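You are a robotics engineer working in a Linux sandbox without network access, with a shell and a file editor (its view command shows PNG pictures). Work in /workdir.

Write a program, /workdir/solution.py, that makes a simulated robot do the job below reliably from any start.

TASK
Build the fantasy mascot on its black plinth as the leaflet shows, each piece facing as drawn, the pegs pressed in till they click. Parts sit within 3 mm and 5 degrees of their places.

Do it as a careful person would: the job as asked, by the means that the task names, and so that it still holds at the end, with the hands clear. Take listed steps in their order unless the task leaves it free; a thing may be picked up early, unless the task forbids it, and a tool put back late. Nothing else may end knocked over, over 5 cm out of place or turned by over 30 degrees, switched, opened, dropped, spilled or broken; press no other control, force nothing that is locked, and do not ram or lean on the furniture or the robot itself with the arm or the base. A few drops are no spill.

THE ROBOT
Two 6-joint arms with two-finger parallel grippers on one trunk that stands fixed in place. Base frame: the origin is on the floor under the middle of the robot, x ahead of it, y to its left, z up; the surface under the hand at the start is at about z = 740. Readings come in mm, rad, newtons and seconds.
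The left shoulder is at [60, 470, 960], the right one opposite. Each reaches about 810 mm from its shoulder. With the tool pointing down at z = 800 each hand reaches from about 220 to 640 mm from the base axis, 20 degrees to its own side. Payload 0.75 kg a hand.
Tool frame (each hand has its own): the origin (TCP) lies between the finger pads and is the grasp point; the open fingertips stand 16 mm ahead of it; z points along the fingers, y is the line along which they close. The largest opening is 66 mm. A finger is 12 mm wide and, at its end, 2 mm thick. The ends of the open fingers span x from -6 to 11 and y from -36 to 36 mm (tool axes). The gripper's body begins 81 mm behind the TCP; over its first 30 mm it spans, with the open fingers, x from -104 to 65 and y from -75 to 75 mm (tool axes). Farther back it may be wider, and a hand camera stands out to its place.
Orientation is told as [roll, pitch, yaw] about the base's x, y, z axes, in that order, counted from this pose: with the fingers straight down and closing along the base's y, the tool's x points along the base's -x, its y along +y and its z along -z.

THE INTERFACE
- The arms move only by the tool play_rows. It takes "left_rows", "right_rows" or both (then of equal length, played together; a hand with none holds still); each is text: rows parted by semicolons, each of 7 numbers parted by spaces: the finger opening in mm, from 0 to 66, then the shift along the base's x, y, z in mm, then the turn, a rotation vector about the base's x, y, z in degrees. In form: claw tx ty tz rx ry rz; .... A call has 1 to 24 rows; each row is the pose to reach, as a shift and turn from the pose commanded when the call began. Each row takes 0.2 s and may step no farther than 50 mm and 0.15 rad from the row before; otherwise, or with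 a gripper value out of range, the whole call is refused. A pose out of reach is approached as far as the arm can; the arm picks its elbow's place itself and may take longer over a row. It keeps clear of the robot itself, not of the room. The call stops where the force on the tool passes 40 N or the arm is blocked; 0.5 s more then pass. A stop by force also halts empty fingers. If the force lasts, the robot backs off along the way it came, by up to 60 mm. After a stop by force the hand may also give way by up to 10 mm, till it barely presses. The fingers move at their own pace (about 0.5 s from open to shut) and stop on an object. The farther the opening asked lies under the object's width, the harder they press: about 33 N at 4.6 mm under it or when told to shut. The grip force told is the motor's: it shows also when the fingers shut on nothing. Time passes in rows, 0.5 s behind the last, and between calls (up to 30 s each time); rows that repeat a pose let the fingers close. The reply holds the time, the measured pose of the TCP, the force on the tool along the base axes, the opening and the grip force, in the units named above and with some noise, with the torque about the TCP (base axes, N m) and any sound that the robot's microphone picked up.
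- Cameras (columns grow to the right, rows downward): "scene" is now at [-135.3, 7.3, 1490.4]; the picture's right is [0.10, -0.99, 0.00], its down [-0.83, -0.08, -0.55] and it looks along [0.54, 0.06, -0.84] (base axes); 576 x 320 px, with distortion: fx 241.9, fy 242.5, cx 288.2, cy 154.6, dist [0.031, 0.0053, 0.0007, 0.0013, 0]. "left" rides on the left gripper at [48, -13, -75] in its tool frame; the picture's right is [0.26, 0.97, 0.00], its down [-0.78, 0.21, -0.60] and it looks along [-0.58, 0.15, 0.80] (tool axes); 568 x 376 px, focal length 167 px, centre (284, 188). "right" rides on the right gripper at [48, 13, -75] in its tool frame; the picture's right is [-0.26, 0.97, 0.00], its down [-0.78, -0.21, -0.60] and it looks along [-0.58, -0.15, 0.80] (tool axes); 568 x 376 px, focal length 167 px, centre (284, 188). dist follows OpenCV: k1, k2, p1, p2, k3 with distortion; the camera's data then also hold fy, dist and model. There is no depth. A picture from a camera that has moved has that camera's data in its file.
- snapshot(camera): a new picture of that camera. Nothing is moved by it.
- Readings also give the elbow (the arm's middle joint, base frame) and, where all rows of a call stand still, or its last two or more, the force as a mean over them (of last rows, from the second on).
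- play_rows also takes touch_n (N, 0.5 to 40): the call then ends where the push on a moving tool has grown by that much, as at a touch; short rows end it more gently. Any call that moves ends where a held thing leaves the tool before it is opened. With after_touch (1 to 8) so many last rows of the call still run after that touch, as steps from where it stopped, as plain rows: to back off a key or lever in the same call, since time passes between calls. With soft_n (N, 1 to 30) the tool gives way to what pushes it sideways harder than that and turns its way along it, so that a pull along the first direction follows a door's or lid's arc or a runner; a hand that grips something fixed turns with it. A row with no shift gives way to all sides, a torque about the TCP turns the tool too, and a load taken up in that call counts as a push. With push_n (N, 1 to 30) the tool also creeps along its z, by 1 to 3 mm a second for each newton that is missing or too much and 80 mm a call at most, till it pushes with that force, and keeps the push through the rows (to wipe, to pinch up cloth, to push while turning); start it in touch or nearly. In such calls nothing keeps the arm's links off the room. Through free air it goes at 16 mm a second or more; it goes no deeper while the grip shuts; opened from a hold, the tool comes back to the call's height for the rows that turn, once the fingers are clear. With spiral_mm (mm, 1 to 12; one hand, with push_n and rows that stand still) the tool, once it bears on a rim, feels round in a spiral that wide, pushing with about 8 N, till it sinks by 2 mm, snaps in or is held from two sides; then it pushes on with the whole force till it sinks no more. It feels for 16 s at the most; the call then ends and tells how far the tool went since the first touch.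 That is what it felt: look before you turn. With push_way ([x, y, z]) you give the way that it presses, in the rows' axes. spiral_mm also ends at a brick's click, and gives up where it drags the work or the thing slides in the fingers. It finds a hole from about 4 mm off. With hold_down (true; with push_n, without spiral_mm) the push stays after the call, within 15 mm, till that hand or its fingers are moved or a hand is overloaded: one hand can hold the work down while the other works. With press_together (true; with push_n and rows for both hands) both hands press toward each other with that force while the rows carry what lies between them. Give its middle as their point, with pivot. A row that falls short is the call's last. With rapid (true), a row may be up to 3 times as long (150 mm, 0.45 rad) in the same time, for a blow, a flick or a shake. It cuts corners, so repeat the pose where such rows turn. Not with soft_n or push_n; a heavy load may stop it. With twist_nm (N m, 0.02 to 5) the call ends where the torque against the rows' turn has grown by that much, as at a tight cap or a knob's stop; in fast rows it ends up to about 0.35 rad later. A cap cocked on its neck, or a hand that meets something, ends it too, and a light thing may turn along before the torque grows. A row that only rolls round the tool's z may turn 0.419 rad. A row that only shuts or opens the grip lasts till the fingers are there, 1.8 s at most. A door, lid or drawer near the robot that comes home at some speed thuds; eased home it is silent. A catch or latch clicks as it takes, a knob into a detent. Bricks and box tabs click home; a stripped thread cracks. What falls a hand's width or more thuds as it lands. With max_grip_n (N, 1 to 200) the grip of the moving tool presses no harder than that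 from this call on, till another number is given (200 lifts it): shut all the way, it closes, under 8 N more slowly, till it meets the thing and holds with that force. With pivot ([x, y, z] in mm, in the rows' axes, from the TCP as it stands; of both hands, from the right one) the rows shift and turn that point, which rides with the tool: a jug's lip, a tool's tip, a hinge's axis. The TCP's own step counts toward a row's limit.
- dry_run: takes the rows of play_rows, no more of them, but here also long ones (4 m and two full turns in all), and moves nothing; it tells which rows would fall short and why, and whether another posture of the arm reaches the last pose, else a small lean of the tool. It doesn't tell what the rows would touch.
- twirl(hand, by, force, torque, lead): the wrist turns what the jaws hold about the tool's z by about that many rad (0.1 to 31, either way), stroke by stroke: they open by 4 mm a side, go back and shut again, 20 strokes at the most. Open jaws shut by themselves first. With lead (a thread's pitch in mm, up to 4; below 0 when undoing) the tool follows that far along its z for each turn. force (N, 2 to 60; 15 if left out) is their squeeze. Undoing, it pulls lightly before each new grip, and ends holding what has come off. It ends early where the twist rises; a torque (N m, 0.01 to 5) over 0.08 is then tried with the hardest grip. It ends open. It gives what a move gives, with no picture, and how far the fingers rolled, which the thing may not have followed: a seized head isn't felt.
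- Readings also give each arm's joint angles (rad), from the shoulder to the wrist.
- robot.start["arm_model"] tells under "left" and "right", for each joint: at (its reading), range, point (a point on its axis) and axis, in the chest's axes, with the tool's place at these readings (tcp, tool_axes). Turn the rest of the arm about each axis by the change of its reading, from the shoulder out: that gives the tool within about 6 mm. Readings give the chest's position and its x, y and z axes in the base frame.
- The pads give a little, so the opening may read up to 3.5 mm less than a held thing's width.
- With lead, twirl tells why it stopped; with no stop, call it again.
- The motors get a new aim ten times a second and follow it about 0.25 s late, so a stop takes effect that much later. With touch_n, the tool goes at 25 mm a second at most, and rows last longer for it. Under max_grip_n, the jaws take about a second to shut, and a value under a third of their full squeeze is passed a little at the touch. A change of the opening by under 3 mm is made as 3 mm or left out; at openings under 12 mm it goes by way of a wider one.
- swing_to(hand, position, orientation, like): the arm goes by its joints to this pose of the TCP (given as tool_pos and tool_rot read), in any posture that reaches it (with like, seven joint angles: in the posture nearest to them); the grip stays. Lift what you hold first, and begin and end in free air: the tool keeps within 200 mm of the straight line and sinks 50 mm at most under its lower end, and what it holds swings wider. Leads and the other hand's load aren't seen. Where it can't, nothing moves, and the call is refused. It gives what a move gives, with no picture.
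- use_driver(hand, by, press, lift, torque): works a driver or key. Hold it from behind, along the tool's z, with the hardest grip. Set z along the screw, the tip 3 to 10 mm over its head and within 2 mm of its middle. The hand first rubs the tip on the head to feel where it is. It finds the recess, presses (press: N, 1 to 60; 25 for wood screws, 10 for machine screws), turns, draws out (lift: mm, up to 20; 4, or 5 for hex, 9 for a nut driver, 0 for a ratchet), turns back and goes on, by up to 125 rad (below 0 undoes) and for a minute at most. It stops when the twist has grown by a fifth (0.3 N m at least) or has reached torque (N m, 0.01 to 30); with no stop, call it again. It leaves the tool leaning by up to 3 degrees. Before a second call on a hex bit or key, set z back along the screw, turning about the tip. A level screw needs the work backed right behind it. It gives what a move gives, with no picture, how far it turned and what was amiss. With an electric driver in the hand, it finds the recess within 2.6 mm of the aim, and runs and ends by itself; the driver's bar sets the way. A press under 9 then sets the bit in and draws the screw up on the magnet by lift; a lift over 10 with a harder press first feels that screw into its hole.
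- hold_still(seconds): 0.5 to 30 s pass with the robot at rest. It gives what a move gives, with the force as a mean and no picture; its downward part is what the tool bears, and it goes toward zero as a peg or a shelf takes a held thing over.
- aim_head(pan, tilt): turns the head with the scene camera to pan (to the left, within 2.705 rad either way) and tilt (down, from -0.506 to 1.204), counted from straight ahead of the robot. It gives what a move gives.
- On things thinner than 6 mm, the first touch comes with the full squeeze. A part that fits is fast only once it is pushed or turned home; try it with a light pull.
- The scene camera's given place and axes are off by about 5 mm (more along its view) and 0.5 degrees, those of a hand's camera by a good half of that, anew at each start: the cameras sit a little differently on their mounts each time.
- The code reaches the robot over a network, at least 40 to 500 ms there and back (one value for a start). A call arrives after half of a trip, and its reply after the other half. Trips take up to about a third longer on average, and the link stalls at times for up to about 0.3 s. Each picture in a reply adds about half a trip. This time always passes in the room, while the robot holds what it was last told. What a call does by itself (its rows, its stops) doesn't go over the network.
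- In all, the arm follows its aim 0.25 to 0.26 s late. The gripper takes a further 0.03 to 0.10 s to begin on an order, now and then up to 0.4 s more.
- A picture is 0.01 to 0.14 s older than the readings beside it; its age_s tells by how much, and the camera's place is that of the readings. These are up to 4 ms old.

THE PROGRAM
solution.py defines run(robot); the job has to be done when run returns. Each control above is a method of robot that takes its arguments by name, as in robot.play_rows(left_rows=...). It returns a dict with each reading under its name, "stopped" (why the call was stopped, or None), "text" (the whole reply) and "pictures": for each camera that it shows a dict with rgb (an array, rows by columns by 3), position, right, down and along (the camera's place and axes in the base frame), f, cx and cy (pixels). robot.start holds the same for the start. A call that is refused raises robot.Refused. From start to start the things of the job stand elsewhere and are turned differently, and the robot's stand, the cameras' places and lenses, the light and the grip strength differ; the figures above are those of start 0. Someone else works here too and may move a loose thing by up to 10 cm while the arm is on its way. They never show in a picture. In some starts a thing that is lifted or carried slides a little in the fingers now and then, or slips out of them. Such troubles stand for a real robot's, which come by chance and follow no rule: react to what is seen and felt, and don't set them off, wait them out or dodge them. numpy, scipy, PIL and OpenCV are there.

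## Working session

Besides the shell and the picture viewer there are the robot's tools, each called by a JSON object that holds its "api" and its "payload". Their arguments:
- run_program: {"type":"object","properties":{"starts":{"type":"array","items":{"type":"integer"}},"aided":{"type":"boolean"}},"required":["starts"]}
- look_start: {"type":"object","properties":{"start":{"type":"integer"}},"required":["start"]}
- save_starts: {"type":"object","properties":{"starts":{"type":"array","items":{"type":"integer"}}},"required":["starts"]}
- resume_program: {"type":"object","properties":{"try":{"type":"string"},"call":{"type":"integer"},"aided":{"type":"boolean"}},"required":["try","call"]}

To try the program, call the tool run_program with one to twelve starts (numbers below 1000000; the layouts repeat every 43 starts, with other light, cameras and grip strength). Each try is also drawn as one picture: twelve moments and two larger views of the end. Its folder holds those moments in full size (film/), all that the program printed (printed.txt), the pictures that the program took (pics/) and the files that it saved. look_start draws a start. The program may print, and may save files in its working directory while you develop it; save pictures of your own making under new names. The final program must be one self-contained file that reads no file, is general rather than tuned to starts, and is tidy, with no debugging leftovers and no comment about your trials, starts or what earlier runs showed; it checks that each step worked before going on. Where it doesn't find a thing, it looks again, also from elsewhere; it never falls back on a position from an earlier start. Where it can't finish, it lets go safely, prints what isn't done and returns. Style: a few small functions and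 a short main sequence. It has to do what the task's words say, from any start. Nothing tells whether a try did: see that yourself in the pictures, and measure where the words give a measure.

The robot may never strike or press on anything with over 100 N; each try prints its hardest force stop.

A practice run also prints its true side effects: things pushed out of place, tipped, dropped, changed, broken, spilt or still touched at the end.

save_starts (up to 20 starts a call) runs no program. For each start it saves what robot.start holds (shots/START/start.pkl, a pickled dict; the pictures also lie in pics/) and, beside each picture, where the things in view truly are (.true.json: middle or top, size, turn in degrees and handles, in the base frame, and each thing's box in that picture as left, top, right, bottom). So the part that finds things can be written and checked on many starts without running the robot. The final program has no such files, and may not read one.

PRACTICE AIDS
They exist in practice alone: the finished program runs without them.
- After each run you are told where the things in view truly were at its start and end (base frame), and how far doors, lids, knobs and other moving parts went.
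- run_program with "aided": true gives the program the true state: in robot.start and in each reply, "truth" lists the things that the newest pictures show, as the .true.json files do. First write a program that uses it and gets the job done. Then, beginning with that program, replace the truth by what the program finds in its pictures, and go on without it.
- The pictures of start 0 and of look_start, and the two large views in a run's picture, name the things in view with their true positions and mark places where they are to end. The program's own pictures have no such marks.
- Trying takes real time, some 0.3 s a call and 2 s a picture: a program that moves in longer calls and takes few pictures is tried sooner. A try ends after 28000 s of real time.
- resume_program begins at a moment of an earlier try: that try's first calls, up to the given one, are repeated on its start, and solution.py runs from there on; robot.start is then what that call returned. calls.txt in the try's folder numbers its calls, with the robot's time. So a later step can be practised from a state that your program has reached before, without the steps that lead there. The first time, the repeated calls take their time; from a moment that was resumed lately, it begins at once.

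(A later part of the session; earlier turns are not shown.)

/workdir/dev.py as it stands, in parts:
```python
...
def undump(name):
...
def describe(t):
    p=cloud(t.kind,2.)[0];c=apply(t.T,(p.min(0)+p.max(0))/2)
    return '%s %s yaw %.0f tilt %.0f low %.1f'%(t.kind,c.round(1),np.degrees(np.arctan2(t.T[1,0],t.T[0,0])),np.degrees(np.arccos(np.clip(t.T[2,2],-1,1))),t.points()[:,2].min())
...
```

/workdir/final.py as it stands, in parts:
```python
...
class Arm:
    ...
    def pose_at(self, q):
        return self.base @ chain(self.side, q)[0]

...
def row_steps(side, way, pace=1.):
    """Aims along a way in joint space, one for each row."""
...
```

```bash
cd /workdir && cat lg; ./lg 043_start48 995 1360 "." 140 200
```

```text
#!/bin/bash
# lg RUN t0 t1 [pattern] [max] [width]
P=${4:-"FOUND|PLAN|PRESSED|SEAT|CUT|TROUBLE|ANEW|POKE|DRAW"}
awk -v a=$2 -v b=$3 '{t=substr($1,2)+0} /^\[/ && t>=a && t<=b' runs/$1/say.txt | grep -E "$P" | sed -E 's/  +/ /g; s/ to plinth.*//; s/\[ /[/g' | cut -c1-${6:-150} | head -${5:-50}
[995 136] measure [0.142 0.207] [29877. 8938.] piece [-0.2 0.1 -1.3] mm [-0.3 0.4 -0. ] deg host [-0.7 0. 0.2] mm [0. -0. -1.] deg
[995 136] SEAT body clicks 0 True [0.6 0.1 -1.5] mm [-0.3 0.4 1. ] deg [1.1 0.1 85.3]
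[995 142] PLAN spine (27.5, 0, 39.6) right 0 burden 0.0 cost 1.2 at [9. -0. 15.] z [0.71 -0. -0.71] y [0. 1. 0.] w 8 p 9 wedge 0.05 spine [446.5 -368.3 772.1] yaw 89 tilt 1 low 750.1
[1007 143] match spine [0.131] [421.] [-0.5 -0.5 -0.7] mm [-0.1 -0.7 0.1] deg
[1014 143] at grasp [1.5 0. -1. ] mm [0. 0.1 0.4] deg [-0.5 0.4 -3.1]
[1015 143] at grasp [1. 0.3 -0.7] mm [-0.1 0.1 0.1] deg [4. -0.8 -4.2]
[1017 143] shut spine 7.5 [7.516]
[1032 143] DRAW 0.4371179 0.17886414 -1.2 502 [-15.8 -1.6 -14.8] mm [0.3 0.1 0.3] deg [5.9 -0.3 -6. ]
[1034 143] match spine [0.225] [913.] [-1. 0.6 -1. ] mm [0.5 2.5 -0.3] deg
[1034 143] stay 1.2682222561586833
[1043 143] watch 250 2.2 [0.39 -0.82 -0.42]
[1048 144] watch 250 3.1 [-0.56 -0.67 -0.49]
[1057 149] measure [0.287 0.263] [1990. 36045.] piece [-1. 0.1 -2.6] mm [-0.4 -2.4 -0.1] deg host [0.8 -0.2 -1.5] mm [0. -0. -0.2] deg
[1057 149] off [-2. -0.49 26.93] [-0.5 -2.5 0.1]
[1064 149] off [-0.96 -0.08 21.51] [0.1 0. 0.2]
[1066 149] off [0.06 -0.45 16.33] [-0.1 0.1 0.1]
[1068 149] in? True [1.7 -0.1 9.4] [0.4 0.6 6.5]
[1070 149] down [3.003 -0.289 8.845] [0.002 -0.011 -0.005]
[1070 150] measure [0.66 0.144] [1506. 13814.] piece [-2.2 -0.2 1.8] mm [-0.1 1.2 -0.7] deg host [-0.3 0.2 1. ] mm [0. -0. -0.] deg
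[1070 150] match spine [0.907] [1329.] [-1.2 -0.5 0.7] mm [-2.3 -3.7 -1.1] deg
[1070 150] wide match [0.786] [1464. 1189.] [-4.3 0.2 -4.5] mm [3.5 19.9 -5.6] deg
[1070 151] measure [0.66 0.144] [1506. 13814.] piece [-2.2 -0.2 1.8] mm [-0.1 1.2 -0.7] deg host [-0.3 0.2 1. ] mm [0. -0. -0.] deg
[1070 151] seen [4.612 0.251 9.634] [0.003 -0.015 -0.004]
[1076 152] watch 250 1.1 [-0.04 -0.92 -0.39]
[1081 153] watch 250 2.6 [0.74 -0.38 -0.55]
[1097 155] measure [0.844 0.13 ] [3094. 37149.] piece [-1.4 -1.1 1.3] mm [0.4 2.9 1.6] deg host [-0.8 -0.4 1.5] mm [0. -0. -0.1] deg
[1097 155] match spine [0.785] [3149.] [-2.3 -1.1 0.3] mm [-0.1 5. 0.1] deg
[1097 156] wide match [0.42] [2952. 2940.] [-1.3 -1.3 1.9] mm [0.1 5.5 -0.1] deg
[1097 157] measure [0.26 0.159] [2929. 37421.] piece [0.3 -0.1 0.1] mm [-0.1 -0.3 -0.1] deg host [-0.5 -0.5 0.7] mm [0.1 -0. -0.1] deg
[1097 157] off [2.53 -0.41 33.85] [-0.1 4.1 -0.3]
[1105 157] off [-0.08 -0.73 18.75] [-0. -0.3 -0.3]
[1106 157] off [0.61 0.2 18.02] [0. -0.1 0. ]
[1109 157] in? True [0.3 -0.2 7.5] [2.5 1.1 4.3]
[1111 157] down [0.282 -0.566 3.216] [-0.002 -0.004 -0.003]
[1111 158] measure [0.193 0.117] [1209. 19645.] piece [-1.6 0.9 1.4] mm [-0.6 -2.5 0.6] deg host [-0.1 0.4 0.4] mm [0. -0. -0.] deg
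[1111 158] seen [0.077 -0.093 4.289] [-0.012 -0.046 0.01 ]
[1114 158] press 5.0 [-0. 0. 0.] [-0.2 0.2 -0.1] [-7.2 -7.5 2.2] 5.5
[1115 158] press 9.0 [-0. -0. 0.] [-0.4 0.3 -0.2] [-5.3 -5.8 7.7] 5.5
[1116 158] press 12.0 [0.2 -0. -2.4] [-0.5 0.4 -0.2] [-0.5 -1. 7. ] 5.5
[1118 158] press 14.0 [0.2 0.2 -2.7] [-0.6 0.3 0.2] [1.8 1.5 10.7] 5.5
[1119 158] press 16.0 [0.3 0.1 -3.1] [-0.6 0.5 0.1] [3.8 4.2 14.1] 5.5
[1120 158] TEXT 538 play_rows ['heard: snap']
[1120 158] press 18.0 [0.6 0.5 -4.1] [-0.6 0.4 0.2] [7.2 7.3 14.1] 5.5
[1120 158] PRESSED 18.0 of 22 [-0.13 -0.12 -1. ] [0.6 0.5 -4.1] [7.2 7.3 14.1] -0.3 1
[1126 159] measure [0.126 0.13 ] [1203. 27882.] piece [-0.4 -0.9 0.6] mm [-0.4 -0.5 -0.6] deg host [-0.3 -0.7 0.5] mm [0. -0. -0.2] deg
[1126 159] SEAT spine clicks 1 True [-0. -0.1 0.2] mm [-0.4 -0.5 -0.3] deg [27.5 -0.1 39.8]
[1126 166] PLAN spine (-10.5, 0, 37.4) right 0 burden 0.0 cost 1.7 at [8. -0. 14.] z [0.63 -0. -0.78] y [0. 1. -0.] w 8 p 9 wedge 0.03 spine [446.3 -327.7 770.9] yaw -90 tilt 1 low 749.0
[1141 166] match spine [0.142] [364.] [1.3 -0.1 -0.5] mm [-0.2 -0.5 0.4] deg
[1149 166] at grasp [-0.2 -0.5 -0.2] mm [-0.1 -0.1 -0.1] deg [1.8 1.2 -1.4]
[1150 166] shut spine 7.5 [7.706]
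[1165 166] DRAW 0.041859362 0.14687864 1.0 556 [-12.7 0.5 -16. ] mm [0.3 0. -0.1] deg [-0.1 -0.2 -5.3]
[1168 166] match spine [0.19] [851.] [0.5 0.5 -0.3] mm [0.1 1.6 -0.4] deg
[1168 166] stay 0.5607066813235956
[1182 167] TEXT 561 play_rows ['heard: thud, thud', 'stopped in row 19 (right hand): the held thing left the tool; the commanded pose is now the measured one']
[1182 167] CUT ['stopped in row 19 (right hand): the held thing left the tool; the commanded pose is now the measured one']
[1184 167] TROUBLE 563 the spine slipped out of the fingers ['fill', 'place', 'insert', 'travel', 'follow', 'check_hold']
[1252 176] PLAN spine (-10.5, 0, 37.4) right 0 burden 2.0 cost 4.7 at [8. -0. 14.] z [0.63 -0. -0.78] y [0. 1. -0.] w 8 p 9 wedge 0.03 spine [446.1 -236.9 771. ] yaw 90 tilt 1 low 749.1
[1264 177] match spine [0.136] [394.] [0.3 0.7 0. ] mm [-0.2 -0.4 -0.6] deg
[1272 177] at grasp [1. -0.5 0. ] mm [0.1 0.1 0.1] deg [0.7 0.6 -1.8]
[1273 177] shut spine 7.8 [7.706]
[1287 177] DRAW 0.40560117 0.18676588 0.8 623 [-13.1 -2.6 -15.2] mm [0. -0.1 0.1] deg [9.6 1.7 -6.9]
[1289 177] match spine [0.177] [876.] [-0.8 0.7 -0.7] mm [0.7 1.3 -0.7] deg
[1289 177] stay 0.5402309262808017
[1293 177] watch 250 2.2 [0.15 -0.94 -0.29]
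[1301 178] watch 250 2.8 [0.99 0.06 -0.14]
[1318 186] measure [0.416 0.289] [1918. 50206.] piece [1.2 -0.1 -3.3] mm [0.5 0.6 0. ] deg host [0.7 0.1 -1.9] mm [0. -0. 0.1] deg
[1318 186] match spine [0.257] [1822.] [-1. 0. -2.6] mm [0. 1.6 -0.1] deg
[1318 188] measure [0.64 0.167] [1940. 49837.] piece [1.2 -0.1 -0.5] mm [0.2 -0.7 0.6] deg host [-0.1 0.2 -0.6] mm [0. -0. 0.1] deg
[1318 189] watch 250 3.3 [0.76 -0.43 -0.49]
[1334 191] measure [0.747 0.156] [3003. 66011.] piece [1.3 -0. -1.1] mm [0.4 -1.1 0.7] deg host [0.1 0.2 -0.9] mm [0.1 -0. 0.1] deg
[1334 192] match spine [0.573] [2898.] [-0.3 0.2 -0.4] mm [0.3 0. 0.4] deg
[1334 193] wide match [0.777] [3006. 3551.] [-3.4 0.6 -0.3] mm [0.7 23.7 -1.5] deg
[1334 195] measure [0.747 0.156] [3003. 66011.] piece [1.3 -0. -1.1] mm [0.4 -1.1 0.7] deg host [0.1 0.2 -0.9] mm [0.1 -0. 0.1] deg
[1334 195] watch 250 4.2 [-0.18 -0.86 -0.48]
[1356 198] measure [0.81 0.16] [3486. 84301.] piece [1.5 -0.1 -1.1] mm [0. -1.3 0.3] deg host [0.1 0.2 -0.9] mm [0.1 -0. 0.1] deg
[1356 199] match spine [0.579] [3441.] [-0.1 0.2 -0.4] mm [0.5 -0.6 1. ] deg
[1356 200] wide match [0.551] [3463. 3508.] [0.2 1. -1.1] mm [4.9 3.1 1.2] deg
[1356 203] measure [0.81 0.16] [3486. 84301.] piece [1.5 -0.1 -1.1] mm [0. -1.3 0.3] deg host [0.1 0.2 -0.9] mm [0.1 -0. 0.1] deg
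[1356 203] TROUBLE 640 the spine or its seat is not to be seen ['fill', 'place', 'insert']
```

```bash
cd /workdir && cat dev.py; cat runs/043_start48/printed.txt | head -30; ls runs/043_start48 | head -80 | tr '\n' ' '
```

```text
import glob,pickle,sys,time,os
for _f in sorted(glob.glob(os.environ.get('SRC','/workdir/src')+'/[a-y]_*.py')): exec(compile(open(_f).read(),_f,'exec'))
def show(im,f='a'): cv2.imwrite(f'/workdir/v/{f}.png',np.ascontiguousarray(np.clip(im,0,255).astype(np.uint8)[...,::-1]))
def sheet(ims,n):
    ims=list(ims); ims+=[ims[0]*0]*(-len(ims)%n); return np.vstack([np.hstack(ims[i:i+n]) for i in range(0,len(ims),n)])
def crop(im,c,r,out):
    s=out/(2*r); M=np.array([[s,0,out/2-s*c[0]],[0,s,out/2-s*c[1]]]); return cv2.warpAffine(im,M,(out,out),flags=cv2.INTER_CUBIC)
np.set_printoptions(precision=3,suppress=True,linewidth=170)
LOG=[];MOVES=[];VIEWS=[]
def say(*a):
    with open('say.txt','a') as f: print('[%.0f %.0f]'%(CLOCK[0],time.process_time()),*a,file=f)
CLOCK=[0,0]
def note_move(arm,way,still): MOVES.append((arm.name,np.array(way),arm.aim,arm.q,arm.offset,arm.trim,still,arm.load and arm.load.kind,CLOCK[0]))
_snapshot=snapshot
def snapshot(world,name):
    v=_snapshot(world,name);v.call=CLOCK[1];VIEWS.append(v);del VIEWS[:-40];return v
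class Spy:
    def __init__(s,r): s.r=r;s.start=r.start;s.Refused=r.Refused
    def __getattr__(s,n):
        def call(**k):
            o=getattr(s.r,n)(**k);CLOCK[1]+=1
            if 't' in o: CLOCK[0]=o['t']
            odd=[l for l in o.get('text','').split('\n') if l and not l.startswith(('t:','left_','right_','chest','stops so far','head pan','left joints','right joints'))]
            odd=[l for l in odd if n!='snapshot' or 'heard' in l]
            if odd and n!='dry_run': say('   TEXT',CLOCK[1],n,odd)
            return o
        return call
def dump(obj,name):
    w=obj[0];r=w.robot;w.robot=None
    import io
    class P(pickle.Pickler):
        def persistent_id(s,o): return o.__name__ if isinstance(o,type) and globals().get(o.__name__) is o and o.__module__==__name__ else None
    with open(name,'wb') as f: P(f).dump(obj)
    w.robot=r
class OldS(tuple):
    def __new__(c,*a): return Sighting(a[0],*a[-2:])
class OldG(tuple):
    def __new__(c,*a): return Grasps(*(a+(0*a[0][:,0,:3],))[:6])
def undump(name):
    class U(pickle.Unpickler):
        def persistent_load(s,n): return {'Sighting':OldS,'Grasps':OldG}.get(n) or globals()[n]
    o=U(open(name,'rb')).load();w=o[0]
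    if not hasattr(w,'extent'):
        w.extent=np.array([[400.,-300],[450,300]]);w.widen(np.vstack(w.decks()+[t.middle for t in w.things]));w.clicks=0
        for a in w.arms: a.world=w
    for a in w.arms:
        if not hasattr(a,'base'): a.base=pose()
    return o
NAME={'front leg':'front leg','big hind leg':'hind leg','ruffed neck':'neck','curved tail':'tail','tail flame':'flame','back spine':'spine','mascot head':'head','mascot body':'body','mascot plinth':'plinth'}
def describe(t):
    p=cloud(t.kind,2.)[0];c=apply(t.T,(p.min(0)+p.max(0))/2)
    return '%s %s yaw %.0f tilt %.0f low %.1f'%(t.kind,c.round(1),np.degrees(np.arctan2(t.T[1,0],t.T[0,0])),np.degrees(np.arccos(np.clip(t.T[2,2],-1,1))),t.points()[:,2].min())
def overlay(v,t,size=200,pad=1.):
    v.hook=lambda L:(L['image'],L['expected']*(.5+.5*L['free'][...,None]));o=compare(v,v.front([t]),cloud(t.kind,v.step(t,.6)),inv(v.C)@t.T,1,t.kind!='plinth');v.hook=None
    if o is None: return [np.zeros((size,size,3),np.uint8)]*2
    h,w=o[0].shape[:2];return [crop(np.clip(a*1.3,0,255).astype(np.uint8),(w/2,h/2),max(h,w)/2*pad,size) for a in o[:2]]
def change(A,B):
    d=step_of(inv(A)@B);return '%s mm %s deg'%(d[:3].round(1),np.degrees(d[3:]).round(1))
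def ncalls(run): return int([l for l in open(f'/workdir/runs/{run}/calls.txt') if l.strip()][-1].split()[0].strip(':.'))
def revive(path,robot):
    w=undump(path)[0];w.robot=Spy(robot)
    for a in w.arms: a.astray=False;a.note(robot.start)
    return w
def shots(views,things,name,size=260):
    ims=[]
    for v in views:
        ims.append(cv2.resize(v.image,(size*568//376,size)))
        for t in things: ims+=overlay(v,t,size)
    n=len(ims)//len(views);im=np.vstack([np.hstack(ims[i:i+n]) for i in range(0,len(ims),n)]);cv2.imwrite(name+'.png',np.ascontiguousarray(im[...,::-1]))
def topmap(w,s=1.):
    im=np.full((int(560*s),int(1300*s),3),200,np.uint8)
    P=lambda p:np.stack([(650-p[...,1])*s,(720-p[...,0])*s],-1).astype(np.int32)
    for d in w.decks(): cv2.fillConvexPoly(im,P(d),(150,130,100))
    cv2.polylines(im,[P(leaflet_corners(w.leaflet)[[0,1,5,4]])],True,(0,0,0))
    pts=np.vstack([t.points(1.) for t in w.things]);col=np.vstack([cloud(t.kind,1.)[2] for t in w.things]);o=np.argsort(pts[:,2])
    u=P(pts[o]);ok=(u>=0).all(1)&(u<im.shape[1::-1]).all(1);im[u[ok,1],u[ok,0]]=col[o][ok]
    u=P(w.clutter);ok=(u>=0).all(1)&(u<im.shape[1::-1]).all(1);im[u[ok,1],u[ok,0]]=(255,0,0)
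    return im
def tell(g): return 'cost %.1f at %s z %s y %s w %.0f p %.0f wedge %.2f'%(g.cost[0],apply(g.G[0],np.array([4,0,10.])).round(0),g.G[0,:3,2].round(2),g.G[0,:3,1].round(2),g.width[0],g.passage[0],g.wedge[0])
def report(w,thing,seat,missing):
    hosts=hosts_of(w,seat);keep=[t.T for t in [thing]+hosts]
    r=fit([[thing],hosts],both_views(w),[(2,.05),(2,.01)],(1.4,1,1,.7,.7))
    say('SEATED' if missing>=0 else 'NO SNAP %d'%missing,seat.kind,r.misfit,r.pixels,change(goal_of(w,seat),thing.T),(inv(hosts[0].T)@thing.T)[:3,3].round(1))
    for t,T in zip([thing]+hosts,keep): t.T=T
def underside(w,arm):
    t=arm.load;n=3000
    R=spin(2,RANDOM.uniform(-3.2,3.2,n))@turn(RANDOM.normal(size=(n,3))*(.3 if t.kind in('body','head') else 1))@arm.tool[:3,:3]
    T=pose(R,[400,60*arm.side,1040]);q=joints_for(arm.side,T);down=-(T@arm.grip)[:,:3,2]
    best=q[np.argmax(np.minimum(slack(q),.2)*10+down@[0,-arm.side*.8,0])]
    make_room(w,arm,best);travel(w,arm,best,still=True);o=arm.other;old=[];out=[]
    for k in range(4):
        q,sight=viewpoints(Obstacles(w,[],[arm]),o,apply(t.T,joint_of(t.kind)),(100,150),-1.3,30000)
        c=-4*sight@t.T[:3,2]+sum(5*np.maximum(.5-norm(sight-s),0) for s in old);i=np.argmin(c);old.append(sight[i])
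        travel(w,o,q[i],still=True);V=both_views(w);fit_load(arm,V);out.append((V,t.T))
    dump((w,out),'under_%s.pkl'%t.kind);travel(w,o,home(o))
def trouble_dump(w,e):
    import traceback
    say('TROUBLE',CLOCK[1],e,[f.name for f in traceback.extract_tb(e.__traceback__)]);dump((w,MOVES[-40:],VIEWS[-14:]),'trouble_%d.pkl'%CLOCK[1])
_fill,_clear_site=fill,clear_site
def clear_site(w):
    dump((w,),'survey.pkl');say('FOUND',len(w.things)-1,w.extent.ravel());_clear_site(w)
def fill(w,seat):
    try: return seat.host!='plinth' and not host_of(w,seat).seated or _fill(w,seat)
    except Trouble as e: say('GAVE UP',e);print(e);clear_hands(w);return True
    finally: dump((w,),'ck%d_%d.pkl'%(len(assembly(w))-1,CLOCK[1]))
def full(robot):
    try: run(Spy(robot))
    finally:
        if VIEWS: dump((VIEWS[-1].world,MOVES,VIEWS),'state.pkl')
def dots(v,things,colour=(0,255,0)):
    im=np.clip(v.level(1)*1.3,0,255).astype(np.uint8).copy()
    for t in things:
        uv,z=v.project(t.points(3.)[::3]);u=uv.round().astype(int);ok=(z>10)&(u>=0).all(1)&(u<im.shape[1::-1]).all(1);im[u[ok,1],u[ok,0]]=colour
    return im
the spine could not be fitted
the spine could not be fitted
calls.txt ck10_2648.pkl ck11_2707.pkl ck12_2767.pkl ck13_2841.pkl ck14_2947.pkl ck15_3017.pkl ck16_3066.pkl ck17_3167.pkl ck18_3216.pkl ck1_236.pkl ck2_302.pkl ck3_337.pkl ck4_432.pkl ck5_489.pkl ck6_543.pkl ck7_721.pkl ck8_1398.pkl ck8_1892.pkl ck8_849.pkl ck9_1933.pkl draw_2853.pkl draw_502.pkl draw_556.pkl draw_623.pkl draw_732.pkl draw_864.pkl film film.png pics printed.txt say.txt solution.py state.pkl survey.pkl trouble_1027.pkl trouble_1068.pkl trouble_1109.pkl trouble_1150.pkl trouble_1191.pkl trouble_1232.pkl trouble_1273.pkl trouble_1314.pkl trouble_1355.pkl trouble_1398.pkl trouble_1439.pkl trouble_1480.pkl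 trouble_1521.pkl trouble_1562.pkl trouble_1603.pkl trouble_1644.pkl trouble_1685.pkl trouble_1726.pkl trouble_1767.pkl trouble_1808.pkl trouble_1849.pkl trouble_1958.pkl trouble_2030.pkl trouble_2105.pkl trouble_2216.pkl trouble_2277.pkl trouble_2342.pkl trouble_2413.pkl trouble_2488.pkl trouble_2559.pkl trouble_2858.pkl trouble_2950.pkl trouble_563.pkl trouble_640.pkl trouble_750.pkl trouble_880.pkl trouble_945.pkl trouble_986.pkl 
```

```bash
cd /workdir && cat > t.py <<'E'
from dev import *
import sys
for f in sys.argv[1:]:
    w,M,V=undump(f)
    print(f, w.extent.ravel(), describe(w.plinth))
    for m in M[-3:]:
        name,way,aim,q,off,trim,still,load,t=m
        a=[a for a in w.arms if a.name==name][0]
        st=row_steps(a.side,way)
        print(name,load,t,len(st),'end tool',a.pose_at(q)[:3,3].round(),'q',q.round(2))
        if len(way)<6: print(way.round(2))
        print(a.pose_at(st[::max(1,len(st)//10)])[:,:3,3].round().astype(int).tolist())
E
python3 t.py runs/043_start48/trouble_563.pkl runs/043_start48/trouble_2858.pkl runs/043_start43/trouble_569.pkl; ./lg 043_start48 1895 1960 "." 40 200
```

```text
runs/043_start48/trouble_563.pkl [ 351.306 -487.401  692.57   455.178] plinth [476.5 -17.  762.1] yaw 43 tilt 0 low 761.9
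right spine 1167.6 1 end tool [ 445. -332.  816.] q [ 0.6   0.65  1.59 -0.56  1.35  2.41]
[[ 0.6   0.67  1.59 -0.57  1.34  2.43]
 [ 0.6   0.65  1.59 -0.57  1.36  2.41]]
[[446, -333, 818]]
left None 1176.6 31 end tool [ 333.  481. 1011.] q [-0.07 -0.59  2.35  0.04  0.87 -0.08]
[[ 0.91  0.51  1.86 -2.22  0.47 -1.33]
 [ 0.91  0.51  1.86 -2.22  0.47 -1.33]
 [-0.06 -0.6   2.36  0.04  0.88 -0.08]
 [-0.06 -0.6   2.36  0.04  0.88 -0.08]]
[[478, 84, 900], [506, 149, 931], [521, 217, 956], [521, 283, 974], [510, 344, 987], [487, 397, 995], [458, 438, 999], [424, 467, 1001], [389, 482, 1002], [357, 486, 1004], [330, 480, 1010]]
right spine 1184.3 21 end tool [485. -29. 978.] q [ 0.82  0.46  1.33 -0.11  0.63  0.28]
[[ 0.6   0.65  1.59 -0.56  1.35  2.41]
 [ 0.6   0.55  1.59 -0.56  1.35  2.41]
 [ 0.84  0.46  1.3  -0.08  0.57  0.12]
 [ 0.84  0.56  1.3  -0.08  0.57  0.12]]
[[456, -324, 858], [465, -292, 859], [473, -258, 862], [480, -223, 870], [486, -188, 880], [490, -152, 895], [492, -117, 913], [492, -82, 935], [491, -49, 961], [487, -18, 990], [486, -9, 936]]
runs/043_start48/trouble_2858.pkl [ 351.306 -487.401  692.57   455.178] plinth [477.3 -16.4 761.1] yaw 43 tilt 0 low 761.0
right right wing 5114.1 7 end tool [ 612. -224.  842.] q [0.31 0.83 1.05 0.39 1.01 0.39]
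[[612, -225, 819], [611, -225, 821], [612, -225, 823], [612, -225, 825], [611, -225, 827], [612, -225, 829], [612, -225, 842]]
right right wing 5116.2 1 end tool [ 612. -224.  851.] q [0.31 0.81 1.04 0.39 1.03 0.4 ]
[[0.31 0.83 1.05 0.39 1.01 0.4 ]
 [0.31 0.81 1.04 0.39 1.04 0.41]]
[[612, -223, 852]]
right right wing 5124.5 24 end tool [ 533. -194.  909.] q [ 0.46  0.6   1.2   0.21  1.17 -0.16]
[[ 0.31  0.82  1.04  0.39  1.03  0.4 ]
 [ 0.38  0.66  1.05  0.36  1.03  0.5 ]
 [ 0.63  0.46  1.56 -0.14  1.45 -1.62]
 [ 0.72  0.56  1.55 -0.02  1.45 -1.68]]
[[610, -207, 892], [595, -188, 939], [573, -189, 927], [551, -191, 916], [529, -195, 906], [507, -201, 898], [485, -208, 891], [465, -217, 886], [444, -227, 882], [425, -237, 880], [406, -249, 879], [379, -243, 865]]
runs/043_start43/trouble_569.pkl [ 278.848 -441.215  664.304  489.017] plinth [459.8   2.5 761.6] yaw -89 tilt 0 low 761.2
left None 1069.9 1 end tool [385.  89. 890.] q [0.46 0.78 1.64 1.57 1.49 2.27]
[[0.55 0.79 1.62 1.63 1.43 2.28]
 [0.52 0.78 1.63 1.61 1.44 2.28]
 [0.5  0.78 1.63 1.6  1.46 2.28]
 [0.48 0.78 1.64 1.58 1.47 2.28]
 [0.46 0.77 1.64 1.56 1.49 2.28]]
[[386, 89, 893]]
left None 1076.9 26 end tool [ 330.  481. 1011.] q [-0.05 -0.61  2.35  0.03  0.89 -0.06]
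[[ 0.46  0.78  1.65  1.57  1.49  2.27]
 [ 0.46  0.78  1.65  1.57  1.49  2.27]
 [-0.04 -0.61  2.36  0.02  0.88 -0.05]
 [-0.04 -0.61  2.36  0.02  0.88 -0.05]]
[[384, 100, 898], [383, 124, 911], [381, 150, 922], [379, 178, 932], [377, 207, 940], [375, 238, 947], [372, 270, 954], [368, 303, 960], [364, 337, 968], [359, 370, 975], [352, 403, 984], [345, 435, 994], [335, 465, 1004]]
right front leg 1082.3 29 end tool [243.  43. 929.] q [ 0.9   0.59  1.61  1.42  1.1  -0.67]
[[ 0.73  0.82  1.73  2.38  1.22 -1.29]
 [ 0.84  0.57  1.71  1.83  1.17 -1.18]
 [ 1.2   0.76  1.01 -0.74  0.74  1.97]
 [ 1.17  0.91  1.15 -1.22  0.97  1.83]]
[[378, 22, 913], [322, 38, 949], [274, 42, 969], [251, 44, 941], [239, 42, 911], [241, 38, 884], [256, 35, 863], [282, 38, 854], [314, 48, 859], [345, 66, 878], [370, 89, 910], [385, 116, 953], [405, 91, 918], [425, 59, 883], [443, 28, 856]]
[1903 288] measure [0.66 0.212] [3768. 69517.] piece [1.6 0.8 0.8] mm [1.5 -0.6 0. ] deg host [0.1 0.1 -1.3] mm [0.1 0.1 0.5] deg
[1903 288] match spine [0.293] [3686.] [-1. 0.1 -0.9] mm [0.5 0.4 0.3] deg
[1903 292] measure [0.808 0.145] [3914. 69370.] piece [2.6 0.3 -0.8] mm [1.8 -2.1 2. ] deg host [0.3 0.1 -1.7] mm [0.1 0.1 0.5] deg
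[1903 292] TROUBLE 880 the spine or its seat is not to be seen ['fill', 'place', 'insert']
[1920 292] TEXT 883 play_rows ['heard: thud, thud', 'stopped in row 9 (right hand): the held thing left the tool; the commanded pose is now the measured one']
[1920 292] CUT ['stopped in row 9 (right hand): the held thing left the tool; the commanded pose is now the measured one']
[1933 293] match body [0.164] [17342.] [0.6 -0. 1.4] mm [0. 0.1 0.4] deg
[1933 293] measure [0.656 0.125] [85. 6921.] piece [0.2 -0.8 0.1] mm [0.3 0.1 -0. ] deg host [0.4 0.2 -1.2] mm [0. 0. 0.1] deg
[1933 293] match spine [0.636] [89.] [-0.6 -0.2 -0.2] mm [0.8 -0.6 -0.5] deg
[1933 293] wide match [0.609] [88. 87.] [-1.5 -0.2 0. ] mm [1.6 0.4 -1.9] deg
[1933 294] measure [0.656 0.125] [85. 6921.] piece [0.2 -0.8 0.1] mm [0.3 0.1 -0. ] deg host [0.4 0.2 -1.2] mm [0. 0. 0.1] deg
[1933 294] watch 250 3.2 [0.85 -0.05 -0.53]
[1947 295] measure [0.865 0.139] [761. 26739.] piece [-0.3 -1.9 2.1] mm [-2.1 1.7 1. ] deg host [0.2 -0.2 -1.3] mm [0. 0.1 0. ] deg
[1947 295] match spine [0.875] [838.] [0.3 -0.3 1.8] mm [2.8 -4.5 -0.8] deg
[1947 296] wide match [0.74] [598. 812.] [1.6 -3.5 -1.4] mm [-4.1 -22.6 -14.7] deg
[1947 296] measure [0.865 0.139] [761. 26739.] piece [-0.3 -1.9 2.1] mm [-2.1 1.7 1. ] deg host [0.2 -0.2 -1.3] mm [0. 0.1 0. ] deg
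[1947 297] watch 250 2.6 [-0.51 0.84 -0.19]
[1955 298] measure [0.872 0.136] [1439. 47033.] piece [-0.4 -2. 0.6] mm [-1.2 0.5 0. ] deg host [0. 0.3 -1.3] mm [0. 0.1 0. ] deg
[1955 298] match spine [0.882] [1543.] [0.4 0.5 1. ] mm [4.4 -4.8 0.5] deg
[1955 299] wide match [0.785] [970. 1171.] [-10.4 1.9 -0.8] mm [4.8 -4.6 28.8] deg
[1955 300] measure [0.872 0.136] [1439. 47033.] piece [-0.4 -2. 0.6] mm [-1.2 0.5 0. ] deg host [0. 0.3 -1.3] mm [0. 0.1 0. ] deg
[1955 300] SEAT spine clicks 0 False [0. 0. 0.] mm [-0. -0. 0.] deg [8.5 0. 39. ]
```

```bash
cd /workdir && grep -l "held thing left" runs/*/say.txt | while read f; do echo $f $(grep -c "PLAN" $f); grep "TEXT.*held thing left" $f | cut -c1-140; done | tail -50; echo; for f in runs/0[34]*/say.txt; do echo $f $(grep -c "PLAN" $f) $(grep -c "thud" $f); done
```

```text
runs/022_start9/say.txt 0
runs/035_start0/say.txt 10
[1233 168]    TEXT 670 play_rows ['heard: thud, thud, thud', 'stopped in row 18 (right hand): the held thing left the tool; the commanded po
runs/036_start19/say.txt 13
[1096 227]    TEXT 548 play_rows ['stopped in row 6 (left hand): the held thing left the tool; the commanded pose is now the measured one']
[1933 675]    TEXT 782 play_rows ['stopped in row 13 (left hand): the held thing left the tool; the commanded pose is now the measured one']
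runs/039_start32/say.txt 33
[1020 269]    TEXT 507 play_rows ['stopped in row 5 (left hand): the held thing left the tool; the commanded pose is now the measured one']
[1635 465]    TEXT 774 play_rows ['stopped in row 4 (right hand): the held thing left the tool; the commanded pose is now the measured one']
runs/040_start19/say.txt 5
[632 88]    TEXT 434 play_rows ['stopped in row 5 (left hand): the held thing left the tool; the commanded pose is now the measured one']
runs/043_start43/say.txt 4
[1081 275]    TEXT 567 play_rows ['heard: thud', 'stopped in row 9 (right hand): the held thing left the tool; the commanded pose is now the
runs/043_start48/say.txt 23
[1182 167]    TEXT 561 play_rows ['heard: thud, thud', 'stopped in row 19 (right hand): the held thing left the tool; the commanded pose is 
[1920 292]    TEXT 883 play_rows ['heard: thud, thud', 'stopped in row 9 (right hand): the held thing left the tool; the commanded pose is n
[4173 478]    TEXT 2475 play_rows ['stopped in row 4 (right hand): the held thing left the tool; the commanded pose is now the measured one'
[5122 719]    TEXT 2856 play_rows ['stopped in row 9 (right hand): the held thing left the tool; the commanded pose is now the measured one'

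runs/030_start19/say.txt 3 0
runs/031_start19/say.txt 4 0
runs/032_start19/say.txt 1 0
runs/033_start19/say.txt 1 0
runs/034_start19/say.txt 5 0
runs/035_start0/say.txt 10 1
runs/035_start19/say.txt 3 0
runs/036_start0/say.txt 12 1
runs/036_start19/say.txt 13 0
runs/038_start0/say.txt 0 0
runs/039_start0/say.txt 19 0
runs/039_start32/say.txt 33 0
runs/040_start0/say.txt 5 0
runs/040_start19/say.txt 5 0
runs/041_start12/say.txt 4 0
runs/041_start17/say.txt 6 0
runs/041_start21/say.txt 1 0
runs/041_start5/say.txt 3 0
runs/042_start21/say.txt 0 0
runs/043_start43/say.txt 4 1
runs/043_start48/say.txt 23 2
```

```bash
cd /workdir && ./lg 043_start48 1356 1903 "match|measure|shut|TROUBLE|PLAN|stay|press 5|seen|in\?|watch" 120 150
```

```text
[1356 198] measure [0.81 0.16] [3486. 84301.] piece [1.5 -0.1 -1.1] mm [0. -1.3 0.3] deg host [0.1 0.2 -0.9] mm [0.1 -0. 0.1] deg
[1356 199] match spine [0.579] [3441.] [-0.1 0.2 -0.4] mm [0.5 -0.6 1. ] deg
[1356 200] wide match [0.551] [3463. 3508.] [0.2 1. -1.1] mm [4.9 3.1 1.2] deg
[1356 203] measure [0.81 0.16] [3486. 84301.] piece [1.5 -0.1 -1.1] mm [0. -1.3 0.3] deg host [0.1 0.2 -0.9] mm [0.1 -0. 0.1] deg
[1356 203] TROUBLE 640 the spine or its seat is not to be seen ['fill', 'place', 'insert']
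[1388 204] match body [0.124] [17895.] [-0.9 -1.5 0.2] mm [0.1 -0. 0.2] deg
[1432 206] stay 0.7386971956092048
[1438 207] watch 250 1.7 [0.91 -0.33 -0.24]
[1449 207] watch 250 3.1 [-0.27 -0.67 -0.7 ]
[1465 210] measure [0.373 0.169] [2215. 50360.] piece [0.1 -0.2 2.6] mm [-1.9 -2.1 -2.1] deg host [0.6 1.8 -1. ] mm [0. -0. -0.] deg
[1474 210] in? False [3.6 0.1 12. ] [3.1 1.3 7.3]
[1482 210] in? True [-0.3 -0.3 5.7] [0.3 1.8 3.5]
[1484 211] measure [0.254 0.225] [996. 34027.] piece [-1.4 -0.1 0.5] mm [1. 1.9 1.6] deg host [0.5 0.7 0.4] mm [-0. -0. 0.3] deg
[1484 211] seen [-0.702 -0.034 2.752] [0.018 0.03 0.019]
[1488 211] press 5.0 [0. -0. 0.] [-0.5 0.6 0.2] [6.9 6.5 4.3] 7.0
[1503 212] measure [0.182 0.183] [789. 30919.] piece [-0.5 -0.5 -0.2] mm [-0.3 -0.4 0.3] deg host [-0.6 -0.6 0.1] mm [0. -0. -0.1] deg
[1503 218] PLAN spine (-29.5, 0, 34.6) right 0 burden 0.1 cost 4.9 at [1. 0. 10.] z [0.26 -0. -0.97] y [0. 1. 0.] w 9 p 9 wedge -0.06 spine [447.5 -28
[1514 219] match spine [0.158] [323.] [-1.6 -0.2 -1.1] mm [-0.4 -0.8 -0.5] deg
[1522 219] shut spine 7.8 [8.767]
[1537 219] match spine [0.228] [620.] [0.2 0.4 -1.1] mm [-0.8 0.3 -0.9] deg
[1537 219] stay 1.4472754667056322
[1547 220] watch 250 2.2 [0.94 -0.12 -0.31]
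[1558 223] watch 250 3.1 [0.18 -0.97 -0.15]
[1572 224] measure [0.566 0.23 ] [1434. 47767.] piece [0.6 -0.1 -1.1] mm [-1.2 1. -1.5] deg host [-0.1 0.4 -0.3] mm [0.1 -0. 0.2] deg
[1572 224] match spine [0.25] [1398.] [-1.1 0.2 -2.4] mm [-0.1 2.1 -0.8] deg
[1572 226] measure [0.486 0.209] [1507. 47748.] piece [1.5 0. 0.2] mm [-0.1 -2.5 -1.2] deg host [0. 0.4 -0.8] mm [0.1 -0. 0.1] deg
[1572 227] watch 250 3.7 [0.92 0.37 -0.14]
[1586 229] measure [0.664 0.247] [2099. 65892.] piece [1.4 -0.1 0. ] mm [-0.7 -1. -0.7] deg host [-0.1 0.4 -0.5] mm [0.1 -0. 0.1] deg
[1586 229] match spine [0.503] [2071.] [0.1 -0.1 -1.5] mm [-0.3 0.4 -0.7] deg
[1586 230] wide match [0.771] [2154. 2343.] [-0.6 1.3 -4.7] mm [10.7 12.4 -3.1] deg
[1586 233] measure [0.664 0.247] [2099. 65892.] piece [1.4 -0.1 0. ] mm [-0.7 -1. -0.7] deg host [-0.1 0.4 -0.5] mm [0.1 -0. 0.1] deg
[1586 239] watch 250 3.8 [0.09 -0.77 -0.63]
[1612 241] measure [0.592 0.264] [2764. 88807.] piece [1.4 -0.3 -0.1] mm [-0.5 -1.1 -0.3] deg host [-0.1 0.4 -0.4] mm [0.1 -0. 0.1] deg
[1612 242] match spine [0.582] [2608.] [0.2 -0.3 -2. ] mm [-0.6 -0.1 -0.5] deg
[1612 243] wide match [0.784] [2533. 2589.] [1.4 -1.5 -1.9] mm [8.7 -5. -8.4] deg
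[1612 245] measure [0.592 0.264] [2764. 88807.] piece [1.4 -0.3 -0.1] mm [-0.5 -1.1 -0.3] deg host [-0.1 0.4 -0.4] mm [0.1 -0. 0.1] deg
[1612 245] TROUBLE 750 the spine or its seat is not to be seen ['fill', 'place', 'insert']
[1642 246] match body [0.115] [20666.] [-0.9 -0.6 0.3] mm [0. -0. 0.1] deg
[1691 248] stay 1.5734891345827873
[1697 249] watch 250 1.5 [0.19 -0.83 -0.52]
[1705 250] watch 250 2.6 [0.84 -0.15 -0.53]
[1720 252] measure [0.268 0.156] [2052. 43329.] piece [1.4 -0.1 0.4] mm [-0.6 -0.4 -0.1] deg host [1. 1. 0.1] mm [0. 0. -0.] deg
[1728 252] in? True [0.7 0.2 8.1] [0.9 0.2 3.8]
[1730 252] measure [0.162 0.172] [737. 23881.] piece [-1.3 -0.1 -0.5] mm [0.8 0.8 1.1] deg host [0.3 0.4 -0.3] mm [0. 0. 0.1] deg
[1730 252] seen [-0.132 0.104 1.613] [0.015 0.011 0.018]
[1733 252] press 5.0 [-0. -0. 0.] [0. 0.1 -0. ] [9. 9.4 9. ] 7.8
[1746 253] measure [0.172 0.145] [998. 19318.] piece [0.4 -0.1 1.2] mm [-0.7 -0.5 -0. ] deg host [0.4 -0.3 -0.2] mm [0. 0. -0.2] deg
[1776 260] shut spine 7.0 [9.859]
[1776 260] match spine [1.] [0.] [0. -0. -0.] mm [-0. -0. 0.] deg
[1776 260] wide match [1.192] [98. 585.] [-10. -0.4 16.2] mm [37.7 -10.5 -19.9] deg
[1778 260] press 5.0 [0. 0. 0.] [-0.2 -0.4 -0. ] [3.5 2.3 0.1] 7.0
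[1796 262] measure [0.135 0.41 ] [187. 12562.] piece [0.3 -0.1 -0.7] mm [0.1 0.5 1.3] deg host [0.6 -0.1 -0.5] mm [-0. -0. -0.] deg
[1796 262] match body [0.407] [12546.] [0.7 -0.2 -0.8] mm [-0. -0. -0.] deg
[1796 267] wide match [0.4] [12592. 12592.] [0.9 -0.1 -0.5] mm [-0.2 -0.6 -0.1] deg
[1796 269] measure [0.131 0.404] [223. 12620.] piece [-0. 0.1 -0.2] mm [-0.4 0.6 1.2] deg host [0. -0.1 0.2] mm [-0. -0. 0.] deg
[1796 272] PLAN spine (8.5, 0, 39) right 0 burden 0.0 cost 5.2 at [3. 0. 21.] z [0.5 -0. -0.87] y [0. 1. 0.] w 9 p 9 wedge 0.07 spine [445.5 -196. 771
[1820 272] match spine [0.137] [301.] [-0.4 -0.6 -1.1] mm [-0.2 0.1 0. ] deg
[1832 272] shut spine 7.8 [8.588]
[1849 273] match spine [0.222] [662.] [0.5 0.5 -0.4] mm [-0.3 1.5 -0.2] deg
[1849 273] stay 0.42447474998651313
[1857 274] watch 250 2.3 [0.17 -0.68 -0.71]
[1863 274] watch 250 2.6 [0.8 -0.32 -0.52]
[1878 276] measure [0.484 0.283] [2230. 36034.] piece [1.1 -0.3 -0.9] mm [1.2 -0.9 -1.5] deg host [0.2 0.1 -1.2] mm [0.1 0.1 0.5] deg
[1878 276] match spine [0.267] [2178.] [-1. -1.2 -2.7] mm [-0.9 -0.1 -2.3] deg
[1878 278] measure [0.584 0.144] [2284. 35777.] piece [1.7 0.2 -0.2] mm [1.3 -1.8 1.7] deg host [0.2 0.2 -1.3] mm [0.1 0.1 0.5] deg
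[1878 278] watch 250 3.5 [0.98 -0.09 -0.16]
[1887 281] measure [0.794 0.163] [3136. 56888.] piece [1.7 0.5 -0.9] mm [2.8 -1.5 2. ] deg host [0.4 0.1 -1.8] mm [0.1 0.1 0.5] deg
[1887 281] match spine [0.287] [3015.] [-0.6 -0.1 -0.7] mm [0.3 0.1 0.2] deg
[1887 284] measure [0.734 0.147] [3160. 56864.] piece [2.1 0.4 -0.5] mm [2.1 -1.8 2.3] deg host [0.3 0.1 -1.5] mm [0.1 0.1 0.5] deg
[1887 285] watch 250 3.9 [0.18 -0.98 -0.12]
[1903 288] measure [0.66 0.212] [3768. 69517.] piece [1.6 0.8 0.8] mm [1.5 -0.6 0. ] deg host [0.1 0.1 -1.3] mm [0.1 0.1 0.5] deg
[1903 288] match spine [0.293] [3686.] [-1. 0.1 -0.9] mm [0.5 0.4 0.3] deg
[1903 292] measure [0.808 0.145] [3914. 69370.] piece [2.6 0.3 -0.8] mm [1.8 -2.1 2. ] deg host [0.3 0.1 -1.7] mm [0.1 0.1 0.5] deg
[1903 292] TROUBLE 880 the spine or its seat is not to be seen ['fill', 'place', 'insert']
```

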